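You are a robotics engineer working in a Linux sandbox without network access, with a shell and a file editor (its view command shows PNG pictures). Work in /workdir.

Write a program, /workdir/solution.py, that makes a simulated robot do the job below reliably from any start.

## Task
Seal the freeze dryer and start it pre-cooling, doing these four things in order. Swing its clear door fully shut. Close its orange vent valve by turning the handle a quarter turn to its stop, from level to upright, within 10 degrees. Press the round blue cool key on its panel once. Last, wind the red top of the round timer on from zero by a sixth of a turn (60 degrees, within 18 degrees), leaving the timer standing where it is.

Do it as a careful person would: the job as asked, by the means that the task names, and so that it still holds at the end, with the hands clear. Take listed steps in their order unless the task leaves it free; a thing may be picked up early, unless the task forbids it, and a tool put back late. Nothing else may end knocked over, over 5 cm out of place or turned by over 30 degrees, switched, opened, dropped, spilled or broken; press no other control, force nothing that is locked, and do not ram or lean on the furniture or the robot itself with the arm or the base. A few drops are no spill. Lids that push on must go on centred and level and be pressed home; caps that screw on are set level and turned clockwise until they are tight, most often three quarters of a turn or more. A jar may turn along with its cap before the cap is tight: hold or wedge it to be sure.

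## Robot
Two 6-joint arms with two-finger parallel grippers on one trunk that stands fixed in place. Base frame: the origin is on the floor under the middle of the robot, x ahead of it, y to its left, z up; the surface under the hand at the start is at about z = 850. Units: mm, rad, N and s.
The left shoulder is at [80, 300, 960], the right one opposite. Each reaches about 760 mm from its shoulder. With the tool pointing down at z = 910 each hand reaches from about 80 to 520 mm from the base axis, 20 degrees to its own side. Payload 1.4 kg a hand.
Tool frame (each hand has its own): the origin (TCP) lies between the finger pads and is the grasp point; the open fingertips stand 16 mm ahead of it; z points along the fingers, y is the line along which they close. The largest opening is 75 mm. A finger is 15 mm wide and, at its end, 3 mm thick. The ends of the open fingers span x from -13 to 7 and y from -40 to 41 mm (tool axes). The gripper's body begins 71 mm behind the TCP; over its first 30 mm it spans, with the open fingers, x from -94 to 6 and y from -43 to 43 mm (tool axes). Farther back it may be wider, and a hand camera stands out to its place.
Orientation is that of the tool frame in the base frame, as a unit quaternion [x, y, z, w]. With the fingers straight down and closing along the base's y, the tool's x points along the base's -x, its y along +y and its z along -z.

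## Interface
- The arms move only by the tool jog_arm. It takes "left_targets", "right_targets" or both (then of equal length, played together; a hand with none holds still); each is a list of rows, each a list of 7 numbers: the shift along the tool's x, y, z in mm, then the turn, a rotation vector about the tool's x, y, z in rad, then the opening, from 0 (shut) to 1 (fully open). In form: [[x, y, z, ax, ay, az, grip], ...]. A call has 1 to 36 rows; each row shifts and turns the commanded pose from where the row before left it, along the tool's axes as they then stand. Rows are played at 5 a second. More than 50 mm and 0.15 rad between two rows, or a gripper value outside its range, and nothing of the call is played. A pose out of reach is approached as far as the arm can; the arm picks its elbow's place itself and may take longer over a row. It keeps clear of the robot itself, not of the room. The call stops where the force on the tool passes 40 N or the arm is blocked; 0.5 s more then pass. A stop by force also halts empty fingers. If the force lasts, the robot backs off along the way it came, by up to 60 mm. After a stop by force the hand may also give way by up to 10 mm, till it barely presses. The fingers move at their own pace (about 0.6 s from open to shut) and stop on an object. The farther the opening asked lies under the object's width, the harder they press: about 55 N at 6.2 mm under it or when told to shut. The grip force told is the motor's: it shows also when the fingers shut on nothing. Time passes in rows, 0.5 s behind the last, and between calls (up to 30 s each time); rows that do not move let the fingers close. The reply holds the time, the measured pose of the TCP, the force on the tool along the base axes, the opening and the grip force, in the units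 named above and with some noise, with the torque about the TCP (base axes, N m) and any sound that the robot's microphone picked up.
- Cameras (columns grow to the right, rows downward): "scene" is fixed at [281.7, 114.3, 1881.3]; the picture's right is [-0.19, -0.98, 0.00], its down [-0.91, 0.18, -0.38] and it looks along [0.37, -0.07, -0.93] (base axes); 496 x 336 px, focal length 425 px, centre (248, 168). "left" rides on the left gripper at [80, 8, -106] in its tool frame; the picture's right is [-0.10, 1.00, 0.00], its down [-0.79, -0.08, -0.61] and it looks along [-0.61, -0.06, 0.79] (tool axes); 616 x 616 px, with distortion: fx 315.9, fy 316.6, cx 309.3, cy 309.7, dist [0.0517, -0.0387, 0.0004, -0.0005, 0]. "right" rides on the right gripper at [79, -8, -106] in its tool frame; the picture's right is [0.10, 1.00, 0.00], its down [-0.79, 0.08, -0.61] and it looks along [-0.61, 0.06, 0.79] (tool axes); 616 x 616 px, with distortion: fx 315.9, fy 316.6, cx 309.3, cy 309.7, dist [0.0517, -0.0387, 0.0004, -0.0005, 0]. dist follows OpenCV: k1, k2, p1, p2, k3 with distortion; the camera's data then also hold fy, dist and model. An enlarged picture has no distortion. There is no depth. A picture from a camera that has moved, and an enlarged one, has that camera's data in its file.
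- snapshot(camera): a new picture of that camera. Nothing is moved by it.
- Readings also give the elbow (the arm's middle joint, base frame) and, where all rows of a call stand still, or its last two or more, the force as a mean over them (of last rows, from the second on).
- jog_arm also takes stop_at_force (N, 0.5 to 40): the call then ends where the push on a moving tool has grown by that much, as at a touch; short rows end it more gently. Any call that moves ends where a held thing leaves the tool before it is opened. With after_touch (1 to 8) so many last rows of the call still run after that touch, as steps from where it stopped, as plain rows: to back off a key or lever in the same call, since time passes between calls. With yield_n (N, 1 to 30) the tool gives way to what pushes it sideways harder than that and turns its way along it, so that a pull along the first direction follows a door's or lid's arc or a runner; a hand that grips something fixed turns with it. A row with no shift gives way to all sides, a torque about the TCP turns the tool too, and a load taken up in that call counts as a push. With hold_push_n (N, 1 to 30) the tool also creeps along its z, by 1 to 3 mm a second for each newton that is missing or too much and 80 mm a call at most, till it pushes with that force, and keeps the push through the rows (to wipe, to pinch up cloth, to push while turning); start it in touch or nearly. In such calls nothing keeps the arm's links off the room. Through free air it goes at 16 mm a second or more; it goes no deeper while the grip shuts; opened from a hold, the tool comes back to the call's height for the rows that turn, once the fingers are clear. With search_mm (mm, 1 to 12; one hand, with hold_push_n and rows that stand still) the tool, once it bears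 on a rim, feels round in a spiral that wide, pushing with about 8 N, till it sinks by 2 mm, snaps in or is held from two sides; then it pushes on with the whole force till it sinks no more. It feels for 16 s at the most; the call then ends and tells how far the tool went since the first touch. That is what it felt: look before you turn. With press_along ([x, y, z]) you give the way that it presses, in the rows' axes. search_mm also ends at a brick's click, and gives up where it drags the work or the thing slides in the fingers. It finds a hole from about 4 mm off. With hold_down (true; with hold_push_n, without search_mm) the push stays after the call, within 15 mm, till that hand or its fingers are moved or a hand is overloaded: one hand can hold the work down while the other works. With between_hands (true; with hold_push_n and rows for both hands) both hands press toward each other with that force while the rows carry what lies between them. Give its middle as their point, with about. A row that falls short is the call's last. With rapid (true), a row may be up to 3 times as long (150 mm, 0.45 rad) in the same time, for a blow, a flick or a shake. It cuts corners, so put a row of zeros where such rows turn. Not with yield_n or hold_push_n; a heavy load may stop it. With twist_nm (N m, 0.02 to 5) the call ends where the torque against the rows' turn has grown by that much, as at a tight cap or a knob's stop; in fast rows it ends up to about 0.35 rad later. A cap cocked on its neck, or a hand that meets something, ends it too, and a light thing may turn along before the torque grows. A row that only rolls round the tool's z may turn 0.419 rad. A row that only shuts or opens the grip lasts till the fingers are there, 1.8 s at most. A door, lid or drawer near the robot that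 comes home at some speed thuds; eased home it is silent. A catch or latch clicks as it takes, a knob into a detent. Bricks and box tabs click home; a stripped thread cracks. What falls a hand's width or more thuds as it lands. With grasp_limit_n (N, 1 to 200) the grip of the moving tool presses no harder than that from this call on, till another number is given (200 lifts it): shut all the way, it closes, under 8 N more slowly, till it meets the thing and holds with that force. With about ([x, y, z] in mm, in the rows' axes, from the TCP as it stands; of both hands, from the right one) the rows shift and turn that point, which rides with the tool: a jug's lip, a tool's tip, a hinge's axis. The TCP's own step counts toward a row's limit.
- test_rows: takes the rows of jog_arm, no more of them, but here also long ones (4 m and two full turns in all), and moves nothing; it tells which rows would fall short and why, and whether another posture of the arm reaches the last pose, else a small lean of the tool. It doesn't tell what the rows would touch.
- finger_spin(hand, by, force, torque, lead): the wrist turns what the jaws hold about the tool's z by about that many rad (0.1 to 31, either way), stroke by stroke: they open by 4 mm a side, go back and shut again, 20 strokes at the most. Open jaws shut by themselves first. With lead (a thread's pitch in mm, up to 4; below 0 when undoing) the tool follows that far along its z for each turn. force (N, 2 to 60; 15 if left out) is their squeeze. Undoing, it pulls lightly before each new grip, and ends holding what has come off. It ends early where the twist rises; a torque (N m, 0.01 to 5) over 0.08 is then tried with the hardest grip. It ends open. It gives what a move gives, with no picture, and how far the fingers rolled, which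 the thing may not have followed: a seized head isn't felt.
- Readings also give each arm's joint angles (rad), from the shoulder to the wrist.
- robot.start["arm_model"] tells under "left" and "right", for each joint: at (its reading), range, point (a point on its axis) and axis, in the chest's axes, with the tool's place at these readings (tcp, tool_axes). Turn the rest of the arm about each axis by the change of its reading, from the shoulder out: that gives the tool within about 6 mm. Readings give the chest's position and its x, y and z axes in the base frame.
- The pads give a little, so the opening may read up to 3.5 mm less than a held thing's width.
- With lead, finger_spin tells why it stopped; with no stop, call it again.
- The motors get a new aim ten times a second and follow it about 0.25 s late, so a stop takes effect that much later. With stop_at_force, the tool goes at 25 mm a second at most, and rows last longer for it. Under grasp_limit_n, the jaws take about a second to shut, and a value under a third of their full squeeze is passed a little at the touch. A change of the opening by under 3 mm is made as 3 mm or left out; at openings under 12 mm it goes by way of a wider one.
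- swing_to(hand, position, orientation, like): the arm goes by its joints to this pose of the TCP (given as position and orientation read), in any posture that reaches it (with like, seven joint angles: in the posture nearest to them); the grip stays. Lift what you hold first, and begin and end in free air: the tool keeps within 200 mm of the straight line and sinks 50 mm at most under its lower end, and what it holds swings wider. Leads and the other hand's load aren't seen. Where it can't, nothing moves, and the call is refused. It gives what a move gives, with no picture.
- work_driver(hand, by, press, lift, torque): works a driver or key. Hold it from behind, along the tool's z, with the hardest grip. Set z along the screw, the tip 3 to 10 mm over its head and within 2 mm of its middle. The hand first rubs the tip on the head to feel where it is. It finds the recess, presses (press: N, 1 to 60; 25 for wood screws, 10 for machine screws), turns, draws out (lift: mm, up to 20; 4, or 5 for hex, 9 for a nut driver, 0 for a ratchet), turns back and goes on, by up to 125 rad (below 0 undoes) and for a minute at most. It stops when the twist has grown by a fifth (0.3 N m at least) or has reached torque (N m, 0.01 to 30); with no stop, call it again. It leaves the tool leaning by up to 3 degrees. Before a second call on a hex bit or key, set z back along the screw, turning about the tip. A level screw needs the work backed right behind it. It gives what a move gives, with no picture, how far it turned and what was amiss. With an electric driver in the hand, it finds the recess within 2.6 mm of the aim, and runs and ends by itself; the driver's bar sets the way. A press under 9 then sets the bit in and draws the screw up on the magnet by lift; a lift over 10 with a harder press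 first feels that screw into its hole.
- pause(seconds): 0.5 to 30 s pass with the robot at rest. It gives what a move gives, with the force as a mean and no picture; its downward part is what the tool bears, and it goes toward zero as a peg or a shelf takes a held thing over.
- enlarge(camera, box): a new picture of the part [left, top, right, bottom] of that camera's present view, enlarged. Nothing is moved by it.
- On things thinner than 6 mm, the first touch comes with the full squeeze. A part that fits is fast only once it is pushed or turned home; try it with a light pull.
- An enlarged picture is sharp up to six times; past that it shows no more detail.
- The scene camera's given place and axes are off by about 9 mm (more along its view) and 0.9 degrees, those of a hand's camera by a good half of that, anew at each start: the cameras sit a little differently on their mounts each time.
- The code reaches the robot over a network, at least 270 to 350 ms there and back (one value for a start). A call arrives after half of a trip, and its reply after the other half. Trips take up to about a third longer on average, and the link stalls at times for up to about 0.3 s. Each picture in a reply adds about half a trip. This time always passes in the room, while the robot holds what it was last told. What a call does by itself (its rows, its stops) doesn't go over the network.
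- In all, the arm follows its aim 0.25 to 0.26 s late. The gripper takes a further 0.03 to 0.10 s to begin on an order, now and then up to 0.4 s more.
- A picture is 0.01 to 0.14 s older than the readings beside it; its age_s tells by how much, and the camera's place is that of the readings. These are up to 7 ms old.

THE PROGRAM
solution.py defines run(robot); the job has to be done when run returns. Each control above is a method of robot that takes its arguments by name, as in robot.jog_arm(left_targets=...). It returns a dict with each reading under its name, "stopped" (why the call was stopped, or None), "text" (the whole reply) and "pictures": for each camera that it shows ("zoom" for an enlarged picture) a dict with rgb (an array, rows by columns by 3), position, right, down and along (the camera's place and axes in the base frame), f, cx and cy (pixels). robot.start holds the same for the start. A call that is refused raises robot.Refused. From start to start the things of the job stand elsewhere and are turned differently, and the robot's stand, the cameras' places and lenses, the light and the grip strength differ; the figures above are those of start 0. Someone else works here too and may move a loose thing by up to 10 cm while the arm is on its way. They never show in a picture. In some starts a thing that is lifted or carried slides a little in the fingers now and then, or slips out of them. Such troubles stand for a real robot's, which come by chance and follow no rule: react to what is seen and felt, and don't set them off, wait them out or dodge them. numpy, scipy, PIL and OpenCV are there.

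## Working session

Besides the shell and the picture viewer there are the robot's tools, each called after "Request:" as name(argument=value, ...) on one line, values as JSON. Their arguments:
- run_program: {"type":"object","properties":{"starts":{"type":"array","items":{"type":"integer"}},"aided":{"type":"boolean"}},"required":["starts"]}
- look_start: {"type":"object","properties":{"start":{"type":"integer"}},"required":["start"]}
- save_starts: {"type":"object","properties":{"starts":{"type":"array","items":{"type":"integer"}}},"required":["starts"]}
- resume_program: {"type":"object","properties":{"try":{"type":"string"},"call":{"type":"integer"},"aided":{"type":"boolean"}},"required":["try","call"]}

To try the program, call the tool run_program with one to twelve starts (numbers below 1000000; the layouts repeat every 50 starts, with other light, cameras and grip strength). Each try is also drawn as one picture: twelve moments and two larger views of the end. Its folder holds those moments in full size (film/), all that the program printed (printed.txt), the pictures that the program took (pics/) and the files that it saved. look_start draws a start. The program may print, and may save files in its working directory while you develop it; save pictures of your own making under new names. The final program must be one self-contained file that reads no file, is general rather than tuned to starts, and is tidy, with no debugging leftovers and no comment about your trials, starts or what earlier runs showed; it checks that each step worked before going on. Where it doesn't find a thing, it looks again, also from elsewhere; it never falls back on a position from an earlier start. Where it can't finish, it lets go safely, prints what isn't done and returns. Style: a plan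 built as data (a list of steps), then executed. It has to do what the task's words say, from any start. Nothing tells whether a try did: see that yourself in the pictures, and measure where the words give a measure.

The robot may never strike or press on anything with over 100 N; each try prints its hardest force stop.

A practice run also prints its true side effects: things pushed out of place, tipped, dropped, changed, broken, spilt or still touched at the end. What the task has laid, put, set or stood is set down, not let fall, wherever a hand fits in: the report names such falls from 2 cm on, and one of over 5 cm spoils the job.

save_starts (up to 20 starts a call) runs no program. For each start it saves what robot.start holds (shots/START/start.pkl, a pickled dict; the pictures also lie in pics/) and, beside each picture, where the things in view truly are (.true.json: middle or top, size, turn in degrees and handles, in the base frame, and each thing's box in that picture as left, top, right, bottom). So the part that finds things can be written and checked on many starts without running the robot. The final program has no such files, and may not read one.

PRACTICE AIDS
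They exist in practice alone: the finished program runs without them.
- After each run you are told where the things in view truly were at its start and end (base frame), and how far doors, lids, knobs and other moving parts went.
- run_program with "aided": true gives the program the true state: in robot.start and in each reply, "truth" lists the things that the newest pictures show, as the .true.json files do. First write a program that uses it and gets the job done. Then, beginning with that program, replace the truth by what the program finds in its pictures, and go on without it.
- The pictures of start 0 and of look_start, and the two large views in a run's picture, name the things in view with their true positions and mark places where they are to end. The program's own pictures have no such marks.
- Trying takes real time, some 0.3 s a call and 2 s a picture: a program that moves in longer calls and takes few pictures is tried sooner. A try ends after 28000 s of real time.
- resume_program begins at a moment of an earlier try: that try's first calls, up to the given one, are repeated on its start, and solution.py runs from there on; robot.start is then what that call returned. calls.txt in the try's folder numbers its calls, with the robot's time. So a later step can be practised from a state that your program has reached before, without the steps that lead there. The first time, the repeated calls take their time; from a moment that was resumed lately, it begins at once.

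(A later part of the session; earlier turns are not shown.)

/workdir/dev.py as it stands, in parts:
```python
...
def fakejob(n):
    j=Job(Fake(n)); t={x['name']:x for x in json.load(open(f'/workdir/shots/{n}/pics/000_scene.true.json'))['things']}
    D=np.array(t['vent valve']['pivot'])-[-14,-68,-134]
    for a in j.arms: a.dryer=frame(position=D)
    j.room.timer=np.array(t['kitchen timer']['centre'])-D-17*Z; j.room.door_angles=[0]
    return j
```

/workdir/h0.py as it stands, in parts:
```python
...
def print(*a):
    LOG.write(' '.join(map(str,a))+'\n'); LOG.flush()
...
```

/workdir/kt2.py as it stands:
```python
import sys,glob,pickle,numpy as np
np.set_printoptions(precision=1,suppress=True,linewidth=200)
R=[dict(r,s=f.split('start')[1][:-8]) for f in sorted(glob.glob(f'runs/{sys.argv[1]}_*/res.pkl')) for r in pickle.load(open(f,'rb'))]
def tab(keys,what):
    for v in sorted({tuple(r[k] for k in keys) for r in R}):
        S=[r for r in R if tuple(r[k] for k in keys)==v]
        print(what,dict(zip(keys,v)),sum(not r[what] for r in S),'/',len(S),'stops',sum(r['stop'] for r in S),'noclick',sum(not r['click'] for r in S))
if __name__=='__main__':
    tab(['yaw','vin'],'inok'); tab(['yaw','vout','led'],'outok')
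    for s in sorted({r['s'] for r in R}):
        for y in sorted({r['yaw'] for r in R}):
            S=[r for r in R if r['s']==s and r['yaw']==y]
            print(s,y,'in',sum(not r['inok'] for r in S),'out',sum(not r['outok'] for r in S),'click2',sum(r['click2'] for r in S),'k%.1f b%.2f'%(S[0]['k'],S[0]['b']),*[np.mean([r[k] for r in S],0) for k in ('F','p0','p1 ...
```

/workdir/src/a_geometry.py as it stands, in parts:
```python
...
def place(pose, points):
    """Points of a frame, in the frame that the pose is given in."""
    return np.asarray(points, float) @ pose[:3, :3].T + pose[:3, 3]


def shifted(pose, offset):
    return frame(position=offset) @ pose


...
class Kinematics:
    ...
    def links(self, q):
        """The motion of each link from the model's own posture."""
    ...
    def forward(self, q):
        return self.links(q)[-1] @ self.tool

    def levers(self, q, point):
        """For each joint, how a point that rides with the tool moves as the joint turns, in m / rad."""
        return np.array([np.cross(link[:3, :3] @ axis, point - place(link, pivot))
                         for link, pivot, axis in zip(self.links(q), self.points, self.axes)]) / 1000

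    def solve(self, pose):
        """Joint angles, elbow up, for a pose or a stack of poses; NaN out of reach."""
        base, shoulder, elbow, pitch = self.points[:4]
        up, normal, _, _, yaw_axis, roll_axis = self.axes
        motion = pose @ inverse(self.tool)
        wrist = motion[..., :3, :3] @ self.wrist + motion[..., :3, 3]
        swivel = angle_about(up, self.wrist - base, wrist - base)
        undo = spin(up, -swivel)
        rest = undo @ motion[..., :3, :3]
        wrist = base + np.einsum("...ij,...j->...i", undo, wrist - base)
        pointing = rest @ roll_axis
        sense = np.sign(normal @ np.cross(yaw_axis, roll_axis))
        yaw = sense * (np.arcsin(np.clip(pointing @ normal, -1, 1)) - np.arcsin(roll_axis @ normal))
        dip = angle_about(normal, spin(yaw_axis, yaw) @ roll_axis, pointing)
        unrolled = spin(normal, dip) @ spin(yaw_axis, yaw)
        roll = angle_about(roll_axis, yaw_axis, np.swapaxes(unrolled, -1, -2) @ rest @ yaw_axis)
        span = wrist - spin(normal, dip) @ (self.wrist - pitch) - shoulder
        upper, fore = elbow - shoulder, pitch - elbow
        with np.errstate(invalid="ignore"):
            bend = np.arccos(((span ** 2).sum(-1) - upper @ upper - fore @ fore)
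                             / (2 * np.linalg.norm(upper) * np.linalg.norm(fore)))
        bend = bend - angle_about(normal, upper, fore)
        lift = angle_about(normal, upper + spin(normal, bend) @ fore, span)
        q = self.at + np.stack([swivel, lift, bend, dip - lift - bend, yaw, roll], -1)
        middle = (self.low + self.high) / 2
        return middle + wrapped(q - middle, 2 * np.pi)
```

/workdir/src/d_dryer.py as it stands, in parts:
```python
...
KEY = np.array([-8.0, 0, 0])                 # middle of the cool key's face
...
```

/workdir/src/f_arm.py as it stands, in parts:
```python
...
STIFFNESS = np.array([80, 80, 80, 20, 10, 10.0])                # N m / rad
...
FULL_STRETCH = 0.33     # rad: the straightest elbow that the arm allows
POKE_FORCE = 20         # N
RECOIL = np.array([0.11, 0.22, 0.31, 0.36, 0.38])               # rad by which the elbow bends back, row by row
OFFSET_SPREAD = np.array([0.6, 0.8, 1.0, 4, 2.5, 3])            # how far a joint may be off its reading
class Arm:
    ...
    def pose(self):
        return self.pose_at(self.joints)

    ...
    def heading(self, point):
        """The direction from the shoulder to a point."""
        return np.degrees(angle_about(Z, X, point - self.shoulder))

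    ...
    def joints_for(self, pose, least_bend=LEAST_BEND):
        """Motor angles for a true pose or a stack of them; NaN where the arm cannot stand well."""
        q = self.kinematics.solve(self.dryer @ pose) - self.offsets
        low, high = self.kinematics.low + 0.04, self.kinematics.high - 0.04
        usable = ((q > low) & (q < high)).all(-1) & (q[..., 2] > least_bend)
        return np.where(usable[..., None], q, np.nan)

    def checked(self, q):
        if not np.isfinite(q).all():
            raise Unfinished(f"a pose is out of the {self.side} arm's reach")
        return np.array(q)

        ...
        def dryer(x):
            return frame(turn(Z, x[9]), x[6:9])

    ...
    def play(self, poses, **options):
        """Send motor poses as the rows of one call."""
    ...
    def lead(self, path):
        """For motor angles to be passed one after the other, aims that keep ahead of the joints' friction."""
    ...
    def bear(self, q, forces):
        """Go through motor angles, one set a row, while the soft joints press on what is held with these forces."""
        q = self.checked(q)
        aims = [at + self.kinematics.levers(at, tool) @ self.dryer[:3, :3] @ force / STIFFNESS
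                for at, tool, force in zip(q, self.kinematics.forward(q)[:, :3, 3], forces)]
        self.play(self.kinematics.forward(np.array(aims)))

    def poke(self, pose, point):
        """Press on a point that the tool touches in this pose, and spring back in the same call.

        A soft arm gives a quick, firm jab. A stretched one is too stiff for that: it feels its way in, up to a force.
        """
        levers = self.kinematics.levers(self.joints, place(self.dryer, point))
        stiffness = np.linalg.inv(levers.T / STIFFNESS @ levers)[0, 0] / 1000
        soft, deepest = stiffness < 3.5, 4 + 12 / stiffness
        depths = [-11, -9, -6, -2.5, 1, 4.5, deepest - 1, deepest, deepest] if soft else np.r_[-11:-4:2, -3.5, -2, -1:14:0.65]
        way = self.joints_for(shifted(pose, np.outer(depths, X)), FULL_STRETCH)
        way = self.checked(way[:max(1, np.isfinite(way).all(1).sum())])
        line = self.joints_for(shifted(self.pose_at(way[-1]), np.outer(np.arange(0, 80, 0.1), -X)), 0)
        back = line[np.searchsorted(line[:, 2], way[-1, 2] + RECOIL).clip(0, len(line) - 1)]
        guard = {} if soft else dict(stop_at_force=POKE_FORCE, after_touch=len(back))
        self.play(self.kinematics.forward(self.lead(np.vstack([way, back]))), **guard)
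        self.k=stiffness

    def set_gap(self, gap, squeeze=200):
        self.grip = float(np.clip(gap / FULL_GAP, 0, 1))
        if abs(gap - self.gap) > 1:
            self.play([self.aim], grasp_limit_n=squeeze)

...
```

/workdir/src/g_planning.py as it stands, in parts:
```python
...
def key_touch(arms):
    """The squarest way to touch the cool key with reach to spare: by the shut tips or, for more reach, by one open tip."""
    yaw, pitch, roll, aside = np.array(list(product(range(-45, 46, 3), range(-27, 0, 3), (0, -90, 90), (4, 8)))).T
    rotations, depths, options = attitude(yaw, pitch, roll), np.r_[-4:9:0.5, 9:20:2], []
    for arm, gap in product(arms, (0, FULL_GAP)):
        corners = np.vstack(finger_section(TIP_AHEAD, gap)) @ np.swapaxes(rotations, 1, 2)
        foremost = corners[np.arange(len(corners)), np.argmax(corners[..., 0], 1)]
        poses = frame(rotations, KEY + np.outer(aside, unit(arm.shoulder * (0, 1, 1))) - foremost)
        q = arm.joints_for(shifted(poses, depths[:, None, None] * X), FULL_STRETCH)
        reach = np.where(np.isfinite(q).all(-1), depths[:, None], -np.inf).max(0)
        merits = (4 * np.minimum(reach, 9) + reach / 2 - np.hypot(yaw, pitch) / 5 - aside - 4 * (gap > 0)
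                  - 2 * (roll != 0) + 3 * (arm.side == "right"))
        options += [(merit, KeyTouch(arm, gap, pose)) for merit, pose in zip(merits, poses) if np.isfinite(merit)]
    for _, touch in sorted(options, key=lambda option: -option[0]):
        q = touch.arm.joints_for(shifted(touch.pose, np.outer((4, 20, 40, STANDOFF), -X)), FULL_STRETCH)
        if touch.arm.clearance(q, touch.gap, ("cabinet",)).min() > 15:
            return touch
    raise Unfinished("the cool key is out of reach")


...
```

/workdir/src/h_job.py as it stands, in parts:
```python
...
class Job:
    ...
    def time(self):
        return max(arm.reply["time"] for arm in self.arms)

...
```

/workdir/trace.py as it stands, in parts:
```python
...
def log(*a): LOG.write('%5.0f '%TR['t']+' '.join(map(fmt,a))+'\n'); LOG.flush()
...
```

Request:
run_program(starts=[3,4,5,2], aided=true)

```text
start 3: the program ran to its end; ended at 2032 s after 1001 calls; force stops 0; side effects: none; picture: runs/032_start3/film.png
truly, at the start (base frame, mm): freeze dryer door middle [650.0, 179.0, 1030.0], turned to 40.0 degrees (shut 0.0, open 115.0); vent valve middle [724.0, -100.0, 928.0], turned to 90.0 degrees (shut 0.0, open 90.0); cool key middle [746.0, -32.0, 1062.0], slid to -0.0 (shut 0.0, open 2.0); dial middle [561.0, -30.0, 898.0], turned to 0.0 degrees (shut 0.0, open 355.0); kitchen timer middle [561.0, -30.0, 867.0], turned -89.0 degrees; vacuum key middle [746.0, -94.0, 1062.0], slid to -0.0 (shut 0.0, open 2.0); freeze dryer power switch middle [743.0, -20.0, 920.0], turned to -11.0 degrees (shut 11.0, open -11.0)
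truly, at the end (base frame, mm): freeze dryer door middle [736.0, 148.0, 1030.0], turned to 0.0 degrees (shut 0.0, open 115.0); vent valve middle [724.0, -100.0, 928.0], turned to 90.0 degrees (shut 0.0, open 90.0); cool key middle [746.0, -32.0, 1062.0], slid to -0.0 (shut 0.0, open 2.0); dial middle [561.0, -30.0, 898.0], turned to 0.0 degrees (shut 0.0, open 355.0); vacuum key middle [746.0, -94.0, 1062.0], slid to -0.0 (shut 0.0, open 2.0); freeze dryer power switch middle [743.0, -20.0, 920.0], turned to -11.0 degrees (shut 11.0, open -11.0); kitchen timer middle [561.0, -30.0, 867.0], turned -89.0 degrees; empty glass vial middle [880.0, -236.0, 874.0], turned -90.0 degrees; empty glass vial middle [880.0, -270.0, 874.0], turned -90.0 degrees; empty glass vial middle [920.0, -236.0, 874.0], turned -90.0 degrees; empty vial tray middle [900.0, -270.0, 861.0], turned -90.0 degrees; empty glass vial middle [880.0, -304.0, 874.0], turned -90.0 degrees; empty glass vial middle [920.0, -270.0, 874.0], turned -90.0 degrees; empty glass vial middle [920.0, -304.0, 874.0], turned -90.0 degrees
truly, parts that move: freeze dryer door turns from 0 (shut) to 115 (open) degrees: 40 at the start, 0 to 40 on the way, 0 at the end; vent valve turns from 0 (shut) to 90 (open) degrees: 90 at the start, 90 to 90 on the way, 90 at the end; cool key slides from 0 (shut) to 2 (open) mm: -0 at the start, -0 to 1.5 on the way, -0 at the end; dial turns from 0 (shut) to 355 (open) degrees: 0 at the start, 0 to 0 on the way, 0 at the end; vacuum key slides from 0 (shut) to 2 (open) mm: -0 at the start, -0 to -0 on the way, -0 at the end; freeze dryer power switch turns from 11 (shut) to -11 (open) degrees: -11 at the start, -11 to -11 on the way, -11 at the end

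start 4: the program ran to its end; ended at 2118 s after 993 calls; force stops 0; side effects: none; picture: runs/032_start4/film.png
truly, at the start (base frame, mm): freeze dryer door middle [650.0, 179.0, 1030.0], turned to 40.0 degrees (shut 0.0, open 115.0); vent valve middle [724.0, -100.0, 928.0], turned to 90.0 degrees (shut 0.0, open 90.0); cool key middle [746.0, -32.0, 1062.0], slid to -0.0 (shut 0.0, open 2.0); dial middle [373.0, -140.0, 898.0], turned to 0.0 degrees (shut 0.0, open 355.0); kitchen timer middle [373.0, -140.0, 867.0], turned -33.0 degrees; vacuum key middle [746.0, -94.0, 1062.0], slid to -0.0 (shut 0.0, open 2.0); freeze dryer power switch middle [743.0, -20.0, 920.0], turned to -11.0 degrees (shut 11.0, open -11.0)
truly, at the end (base frame, mm): freeze dryer door middle [736.0, 148.0, 1030.0], turned to 0.0 degrees (shut 0.0, open 115.0); vent valve middle [724.0, -100.0, 928.0], turned to 90.0 degrees (shut 0.0, open 90.0); cool key middle [746.0, -32.0, 1062.0], slid to -0.0 (shut 0.0, open 2.0); dial middle [373.0, -140.0, 898.0], turned to 0.0 degrees (shut 0.0, open 355.0); vacuum key middle [746.0, -94.0, 1062.0], slid to -0.0 (shut 0.0, open 2.0); freeze dryer power switch middle [743.0, -20.0, 920.0], turned to -11.0 degrees (shut 11.0, open -11.0); empty glass vial middle [880.0, -236.0, 874.0], turned -90.0 degrees; empty glass vial middle [880.0, -270.0, 874.0], turned -90.0 degrees; kitchen timer middle [373.0, -140.0, 867.0], turned -33.0 degrees; empty vial tray middle [900.0, -270.0, 861.0], turned -90.0 degrees; empty glass vial middle [880.0, -304.0, 874.0], turned -90.0 degrees; empty glass vial middle [920.0, -270.0, 874.0], turned -90.0 degrees; empty glass vial middle [920.0, -304.0, 874.0], turned -90.0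 degrees
truly, parts that move: freeze dryer door turns from 0 (shut) to 115 (open) degrees: 40 at the start, 0 to 40 on the way, 0 at the end; vent valve turns from 0 (shut) to 90 (open) degrees: 90 at the start, 90 to 90 on the way, 90 at the end; cool key slides from 0 (shut) to 2 (open) mm: -0 at the start, -0 to 1.5 on the way, -0 at the end; dial turns from 0 (shut) to 355 (open) degrees: 0 at the start, 0 to 0 on the way, 0 at the end; vacuum key slides from 0 (shut) to 2 (open) mm: -0 at the start, -0 to -0 on the way, -0 at the end; freeze dryer power switch turns from 11 (shut) to -11 (open) degrees: -11 at the start, -11 to -11 on the way, -11 at the end

start 5: the program ran to its end; ended at 1987 s after 1028 calls; force stops 1, the hardest at 40 N; side effects: none; picture: runs/032_start5/film.png
truly, at the start (base frame, mm): freeze dryer door middle [650.0, 279.0, 1030.0], turned to 40.0 degrees (shut 0.0, open 115.0); vent valve middle [724.0, 0.0, 928.0], turned to 90.0 degrees (shut 0.0, open 90.0); cool key middle [746.0, 68.0, 1062.0], slid to -0.0 (shut 0.0, open 2.0); dial middle [360.0, -122.0, 898.0], turned to 0.0 degrees (shut 0.0, open 355.0); kitchen timer middle [360.0, -122.0, 867.0], turned 60.0 degrees; freeze dryer power switch middle [743.0, 80.0, 920.0], turned to -11.0 degrees (shut 11.0, open -11.0)
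truly, at the end (base frame, mm): freeze dryer door middle [736.0, 248.0, 1030.0], turned to 0.0 degrees (shut 0.0, open 115.0); vent valve middle [724.0, 0.0, 928.0], turned to 90.0 degrees (shut 0.0, open 90.0); cool key middle [746.0, 68.0, 1062.0], slid to -0.0 (shut 0.0, open 2.0); dial middle [360.0, -122.0, 898.0], turned to 0.0 degrees (shut 0.0, open 355.0); vacuum key middle [746.0, 6.0, 1062.0], slid to -0.0 (shut 0.0, open 2.0); freeze dryer power switch middle [743.0, 80.0, 920.0], turned to -11.0 degrees (shut 11.0, open -11.0); kitchen timer middle [360.0, -122.0, 867.0], turned 60.0 degrees; empty glass vial middle [880.0, -136.0, 874.0], turned -90.0 degrees; empty glass vial middle [880.0, -170.0, 874.0], turned -90.0 degrees; empty glass vial middle [920.0, -136.0, 874.0], turned -90.0 degrees; empty vial tray middle [900.0, -170.0, 861.0], turned -90.0 degrees; empty glass vial middle [920.0, -170.0, 874.0], turned -90.0 degrees; empty glass vial middle [880.0, -204.0, 874.0], turned -90.0 degrees; empty glass vial middle [920.0, -204.0, 874.0], turned -90.0 degrees; spray bottle trigger middle [1060.0, -163.0, 1075.0], turned to -0.0 degrees (shut 0.0, open 20.0)
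truly, parts that move: freeze dryer door turns from 0 (shut) to 115 (open) degrees: 40 at the start, 0 to 40 on the way, 0 at the end; vent valve turns from 0 (shut) to 90 (open) degrees: 90 at the start, 90 to 90 on the way, 90 at the end; cool key slides from 0 (shut) to 2 (open) mm: -0 at the start, -0 to 1.5 on the way, -0 at the end; dial turns from 0 (shut) to 355 (open) degrees: 0 at the start, 0 to 0 on the way, 0 at the end; freeze dryer power switch turns from 11 (shut) to -11 (open) degrees: -11 at the start, -11 to -11 on the way, -11 at the end; vacuum key slides from 0 (shut) to 2 (open) mm: -0 at the start, -0 to -0 on the way, -0 at the end; spray bottle trigger turns from 0 (shut) to 20 (open) degrees: -0 at the start, -0 to -0 on the way, -0 at the end

start 2: the program ran to its end; ended at 1854 s after 942 calls; force stops 0; side effects: none; picture: runs/032_start2/film.png
truly, at the start (base frame, mm): freeze dryer door middle [650.0, 129.0, 1030.0], turned to 40.0 degrees (shut 0.0, open 115.0); vent valve middle [724.0, -150.0, 928.0], turned to 90.0 degrees (shut 0.0, open 90.0); cool key middle [746.0, -82.0, 1062.0], slid to -0.0 (shut 0.0, open 2.0); dial middle [576.0, -217.0, 898.0], turned to 0.0 degrees (shut 0.0, open 355.0); kitchen timer middle [576.0, -217.0, 867.0], turned -29.0 degrees; freeze dryer power switch middle [743.0, -70.0, 920.0], turned to -11.0 degrees (shut 11.0, open -11.0); vacuum key middle [746.0, -144.0, 1062.0], slid to -0.0 (shut 0.0, open 2.0); right cupboard door middle [379.0, -214.0, 460.0], turned to 0.0 degrees (shut 0.0, open 108.0); left cupboard door middle [379.0, 214.0, 460.0], turned to 0.0 degrees (shut 0.0, open 108.0)
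truly, at the end (base frame, mm): freeze dryer door middle [736.0, 98.0, 1030.0], turned to 0.0 degrees (shut 0.0, open 115.0); vent valve middle [724.0, -150.0, 928.0], turned to 90.0 degrees (shut 0.0, open 90.0); cool key middle [746.0, -82.0, 1062.0], slid to -0.0 (shut 0.0, open 2.0); dial middle [576.0, -217.0, 898.0], turned to 0.0 degrees (shut 0.0, open 355.0); vacuum key middle [746.0, -144.0, 1062.0], slid to -0.0 (shut 0.0, open 2.0); freeze dryer power switch middle [743.0, -70.0, 920.0], turned to -11.0 degrees (shut 11.0, open -11.0); kitchen timer middle [576.0, -217.0, 867.0], turned -29.0 degrees; empty glass vial middle [880.0, -286.0, 874.0], turned -90.0 degrees; empty glass vial middle [880.0, -320.0, 874.0], turned -90.0 degrees; empty glass vial middle [920.0, -286.0, 874.0], turned -90.0 degrees; empty vial tray middle [900.0, -320.0, 861.0], turned -90.0 degrees; empty glass vial middle [880.0, -354.0, 874.0], turned -90.0 degrees; empty glass vial middle [920.0, -320.0, 874.0], turned -90.0 degrees; empty glass vial middle [920.0, -354.0, 874.0], turned -90.0 degrees
truly, parts that move: freeze dryer door turns from 0 (shut) to 115 (open) degrees: 40 at the start, 0 to 40 on the way, 0 at the end; vent valve turns from 0 (shut) to 90 (open) degrees: 90 at the start, 90 to 90 on the way, 90 at the end; cool key slides from 0 (shut) to 2 (open) mm: -0 at the start, -0 to 1.5 on the way, -0 at the end; dial turns from 0 (shut) to 355 (open) degrees: 0 at the start, 0 to 0 on the way, 0 at the end; freeze dryer power switch turns from 11 (shut) to -11 (open) degrees: -11 at the start, -11 to -11 on the way, -11 at the end; vacuum key slides from 0 (shut) to 2 (open) mm: -0 at the start, -0 to -0 on the way, -0 at the end; right cupboard door turns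 from 0 (shut) to 108 (open) degrees: 0 at the start, 0 to 0 on the way, 0 at the end; left cupboard door turns from 0 (shut) to 108 (open) degrees: 0 at the start, 0 to 0 on the way, 0 at the end
```

```bash
cd /workdir && python3 kt2.py 032
```

```text
inok {'yaw': 0, 'vin': 0.8} 10 / 48 stops 0 noclick 0
inok {'yaw': 0, 'vin': 2} 6 / 48 stops 0 noclick 0
inok {'yaw': 0, 'vin': 4.5} 0 / 48 stops 1 noclick 0
inok {'yaw': 10, 'vin': 0.8} 7 / 48 stops 0 noclick 0
inok {'yaw': 10, 'vin': 2} 4 / 48 stops 0 noclick 0
inok {'yaw': 10, 'vin': 4.5} 0 / 48 stops 0 noclick 0
inok {'yaw': 20, 'vin': 0.8} 4 / 48 stops 0 noclick 1
inok {'yaw': 20, 'vin': 2} 3 / 48 stops 0 noclick 0
inok {'yaw': 20, 'vin': 4.5} 1 / 48 stops 0 noclick 0
outok {'yaw': 0, 'vout': 0.03, 'led': 0} 16 / 24 stops 0 noclick 0
outok {'yaw': 0, 'vout': 0.03, 'led': 1} 9 / 24 stops 0 noclick 0
outok {'yaw': 0, 'vout': 0.07, 'led': 0} 10 / 24 stops 0 noclick 0
outok {'yaw': 0, 'vout': 0.07, 'led': 1} 0 / 24 stops 0 noclick 0
outok {'yaw': 0, 'vout': 0.14, 'led': 0} 11 / 24 stops 1 noclick 0
outok {'yaw': 0, 'vout': 0.14, 'led': 1} 0 / 24 stops 0 noclick 0
outok {'yaw': 10, 'vout': 0.03, 'led': 0} 7 / 24 stops 0 noclick 0
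outok {'yaw': 10, 'vout': 0.03, 'led': 1} 0 / 24 stops 0 noclick 0
outok {'yaw': 10, 'vout': 0.07, 'led': 0} 0 / 24 stops 0 noclick 0
outok {'yaw': 10, 'vout': 0.07, 'led': 1} 0 / 24 stops 0 noclick 0
outok {'yaw': 10, 'vout': 0.14, 'led': 0} 0 / 24 stops 0 noclick 0
outok {'yaw': 10, 'vout': 0.14, 'led': 1} 0 / 24 stops 0 noclick 0
outok {'yaw': 20, 'vout': 0.03, 'led': 0} 0 / 24 stops 0 noclick 0
outok {'yaw': 20, 'vout': 0.03, 'led': 1} 0 / 24 stops 0 noclick 0
outok {'yaw': 20, 'vout': 0.07, 'led': 0} 0 / 24 stops 0 noclick 0
outok {'yaw': 20, 'vout': 0.07, 'led': 1} 0 / 24 stops 0 noclick 0
outok {'yaw': 20, 'vout': 0.14, 'led': 0} 0 / 24 stops 0 noclick 0
outok {'yaw': 20, 'vout': 0.14, 'led': 1} 1 / 24 stops 0 noclick 1
2 0 in 2 out 12 click2 0 k1.9 b1.01 [-22.3  -5.9  -0.1] [-12.   -0.    0.4] [ 1.2  0.  -0.1] [-40.5  -1.4  -2.6] 1.5
2 10 in 0 out 0 click2 0 k3.4 b1.22 [-25.9  -7.4  -0.4] [-11.6   0.3  -0.1] [ 2.   0.6 -0.3] [-44.8   1.   -2.1] 1.5
2 20 in 1 out 0 click2 0 k4.6 b1.31 [-21.6  -6.3  -0.6] [-12.1  -0.3  -0.8] [ 2.1 -0.2 -1.2] [-48.6  -1.4  -3.6] 1.5
3 0 in 5 out 10 click2 0 k1.7 b0.69 [-20.6  -6.9  -0.1] [-11.7   0.1   0.5] [2.1 0.7 2.3] [-26.    2.   -1.4] 1.5
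3 10 in 4 out 4 click2 0 k3.2 b1.02 [-25.   -9.   -0.5] [-11.7  -0.3   0.2] [2.5 0.4 0.1] [-37.2   0.9  -2.8] 1.5
3 20 in 1 out 0 click2 0 k5.5 b1.14 [-21.4  -7.8  -0.7] [-12.3  -0.3  -1. ] [ 2.2  0.4 -1.3] [-42.8  -0.   -7.7] 1.5
4 0 in 5 out 13 click2 0 k1.7 b0.56 [-8.1 -1.3  1.9] [-11.7  -0.1   1. ] [ 5.2  0.5 -0.3] [-14.7  -0.6  -4.5] 1.5
4 10 in 6 out 0 click2 0 k3.3 b0.93 [-19.5  -7.2  -0.6] [-12.2   0.    0.2] [ 4.2  0.4 -0. ] [-33.4   2.5  -1.8] 1.5
4 20 in 3 out 1 click2 1 k6.0 b1.06 [-9.5 -3.1 -0.1] [-12.4  -0.6  -1.8] [ 3.4 -0.4 -2.2] [-40.7   0.7  -5. ] 0.6
5 0 in 4 out 11 click2 0 k1.9 b1.02 [-19.8   5.7  -0.1] [-12.   -0.5  -0. ] [ 2.5 -0.3  0.1] [-39.9  -5.9  -4.4] 0.9
5 10 in 1 out 3 click2 0 k3.2 b1.20 [-24.6   7.2  -0.4] [-12.3   0.1  -1.1] [ 2.8  1.4 -1.5] [-46.2   0.1  -6.3] 1.5
5 20 in 3 out 0 click2 0 k4.6 b1.29 [-23.9   7.3  -0.6] [-11.9  -0.1  -0.5] [ 2.7  0.5 -0.7] [-46.4  -3.1  -6.4] 1.5
```

```bash
cd /workdir && python3 - <<'E'
s=open('src/a_geometry.py').read()
old=s[s.index("    def levers(self"):s.index("    def solve(self")]
new='''    def levers(self, q, point):
        """How a point that rides with the tool moves as each joint turns, in m / rad: a column for each joint."""
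        return np.stack([np.cross(link[..., :3, :3] @ axis, point - link[..., :3, :3] @ pivot - link[..., :3, 3])
                         for link, pivot, axis in zip(self.links(q), self.points, self.axes)], -1) / 1000

'''
open('src/a_geometry.py','w').write(s.replace(old,new))
s=open('src/f_arm.py').read()
s=s.replace('''        aims = [at + self.kinematics.levers(at, tool) @ self.dryer[:3, :3] @ force / STIFFNESS
                for at, tool, force in zip(q, self.kinematics.forward(q)[:, :3, 3], forces)]
        self.play(self.kinematics.forward(np.array(aims)))
''','''        levers = self.kinematics.levers(q, self.kinematics.forward(q)[:, :3, 3])
        self.play(self.kinematics.forward(q + np.einsum("nij,ni->nj", levers, forces @ self.dryer[:3, :3].T) / STIFFNESS))
''')
old=s[s.index("    def poke(self"):s.index("    def set_gap")]
new='''    def stiffness(self, q, point):
        """By how many N / mm the tool's push along x grows on a point that holds it fast."""
        levers = self.kinematics.levers(q, place(self.dryer, point))
        return np.linalg.inv(levers / STIFFNESS @ np.swapaxes(levers, -1, -2))[..., 0, 0] / 1000

    def poke(self, pose, point):
        """Press a key that the tool touches in this pose: briskly in, as far as to its click, and briskly out again."""
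        firm = 1.7 + 16 / self.stiffness(self.checked(self.joints_for(pose, 0)), point)
        depths = np.arange(-12, 20, 0.1)
        line = self.joints_for(shifted(pose, np.outer(depths, X)), FULL_STRETCH)
        line = self.checked(line[:max(1, np.isfinite(line).all(1).sum())])
        strokes = [[-11, -9.5, *np.arange(firm, -8, -4.5)[::-1], firm], *[[firm + more] * 2 for more in (2.3, 4.6)]]
        self.k=16/(firm-1.7); self.nn=0
        try:
            for stroke in strokes:
                self.nn+=1
                self.play(self.kinematics.forward(self.lead(line[np.searchsorted(depths, stroke).clip(0, len(line) - 1)])))
                if self.heard_click:
                    self.nn+=10
                    break
        finally:
            self.note=f'n{self.nn} F{self.force[0]:.0f} x{self.pose[0,3]-pose[0,3]:.1f}'
            line = self.joints_for(shifted(self.pose, np.outer(np.arange(2, 80, 0.1), -X)), 0)
            self.play(self.kinematics.forward(self.lead(line[np.searchsorted(line[:, 2], line[0, 2] + RECOIL).clip(0, len(line) - 1)])))

'''
s=s.replace(old,new)
s=s.replace("POKE_FORCE = 20         # N\nRECOIL = np.array([0.11, 0.22, 0.31, 0.36, 0.38])               # rad","RECOIL = np.array([0.09, 0.2, 0.28, 0.32])                      # rad")
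open('src/f_arm.py','w').write(s)
s=open('src/g_planning.py').read()
s=s.replace('''        merits = (4 * np.minimum(reach, 9) + reach / 2 - np.hypot(yaw, pitch) / 5 - aside - 4 * (gap > 0)
                  - 2 * (roll != 0) + 3 * (arm.side == "right"))
''','''        q = arm.joints_for(poses, 0)
        stiffness = arm.stiffness(np.where(np.isfinite(q), q, np.nan_to_num(arm.joints)), KEY)
        merits = (4 * np.minimum(reach, 9) + reach / 2 - 8 * np.abs(np.log(stiffness / 3.5)) - np.hypot(yaw, pitch + 9) / 5
                  - aside - 4 * (gap > 0) - 2 * (roll != 0) + 3 * (arm.side == "right"))
''')
open('src/g_planning.py','w').write(s)
E
cat > r10.py <<'E'
exec(open('dev.py').read())
for n,dx in ((12,-15),(12,-5),(12,0),(12,5),(12,10),(12,15),(12,20),(7,-10),(7,0),(7,15),(7,30),(5,0),(16,0),(1,0),(8,0),(9,0),(14,0),(19,0)):
    j=fakejob(n)
    for a in j.arms: a.dryer=shifted(a.dryer,dx*X)
    t0=time.time(); arm,gap,pose=key_touch(j.arms); q=arm.joints_for(pose,0)
    d=pose[:3,2]; print(n,arm.dryer[:2,3],arm.side,gap,'yaw %.0f pitch %.0f'%(np.degrees(np.arctan2(d[1],d[0])),-np.degrees(np.arcsin(d[2]))),pose[:3,0].round(1),'heading %.0f b %.2f k %.1f  %.1fs'%(arm.heading(KEY),q[2],arm.stiffness(q,KEY),time.time()-t0))
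E
python3 r10.py
```

```text
12 [785. -32.] right 0 yaw 3 pitch -15 [ 0.3  0.  -1. ] heading 20 b 0.69 k 3.5  0.3s
12 [795. -32.] right 0 yaw 6 pitch -18 [ 0.3  0.  -1. ] heading 20 b 0.61 k 5.4  0.3s
12 [800. -32.] right 0 yaw -6 pitch -12 [ 0.1  1.  -0. ] heading 20 b 0.63 k 9.0  0.3s
12 [805. -32.] right 75.0 yaw -3 pitch -12 [ 0.1  1.  -0. ] heading 20 b 0.62 k 12.2  0.3s
12 [810. -32.] right 75.0 yaw 36 pitch -18 [ 0.6 -0.8 -0. ] heading 20 b 0.62 k 25.5  0.3s
12 [815. -32.] right 75.0 yaw 36 pitch -18 [ 0.6 -0.8 -0. ] heading 20 b 0.50 k 37.7  0.3s
12 [820. -32.] right 75.0 yaw 33 pitch -15 [ 0.5 -0.8 -0. ] heading 20 b nan k nan  0.3s
7 [740. -32.] right 0 yaw 9 pitch -12 [ 0.2  0.  -1. ] heading 22 b 1.20 k 3.4  0.3s
7 [750. -32.] right 0 yaw 9 pitch -9 [ 0.2  0.  -1. ] heading 21 b 1.09 k 3.4  0.3s
7 [765. -32.] right 0 yaw 6 pitch -12 [ 0.2  0.  -1. ] heading 21 b 0.96 k 3.5  0.3s
7 [780. -32.] right 0 yaw 3 pitch -15 [ 0.3  0.  -1. ] heading 21 b 0.76 k 3.4  0.3s
5 [750.  68.] left 0 yaw -6 pitch -12 [ 0.2 -0.  -1. ] heading -19 b 1.22 k 3.4  0.3s
16 [750. -82.] right 0 yaw 6 pitch -12 [ 0.2  0.  -1. ] heading 18 b 1.26 k 3.6  0.3s
1 [750. -32.] right 0 yaw 9 pitch -9 [ 0.2  0.  -1. ] heading 21 b 1.09 k 3.4  0.3s
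8 [750. -32.] right 0 yaw 9 pitch -9 [ 0.2  0.  -1. ] heading 21 b 1.09 k 3.4  0.3s
9 [750.  18.] right 0 yaw 9 pitch -15 [ 0.3  0.  -1. ] heading 25 b 0.90 k 3.4  0.3s
14 [750. -32.] right 0 yaw 9 pitch -9 [ 0.2  0.  -1. ] heading 21 b 1.09 k 3.4  0.3s
19 [750. -32.] right 0 yaw 9 pitch -9 [ 0.2  0.  -1. ] heading 21 b 1.09 k 3.4  0.3s
```

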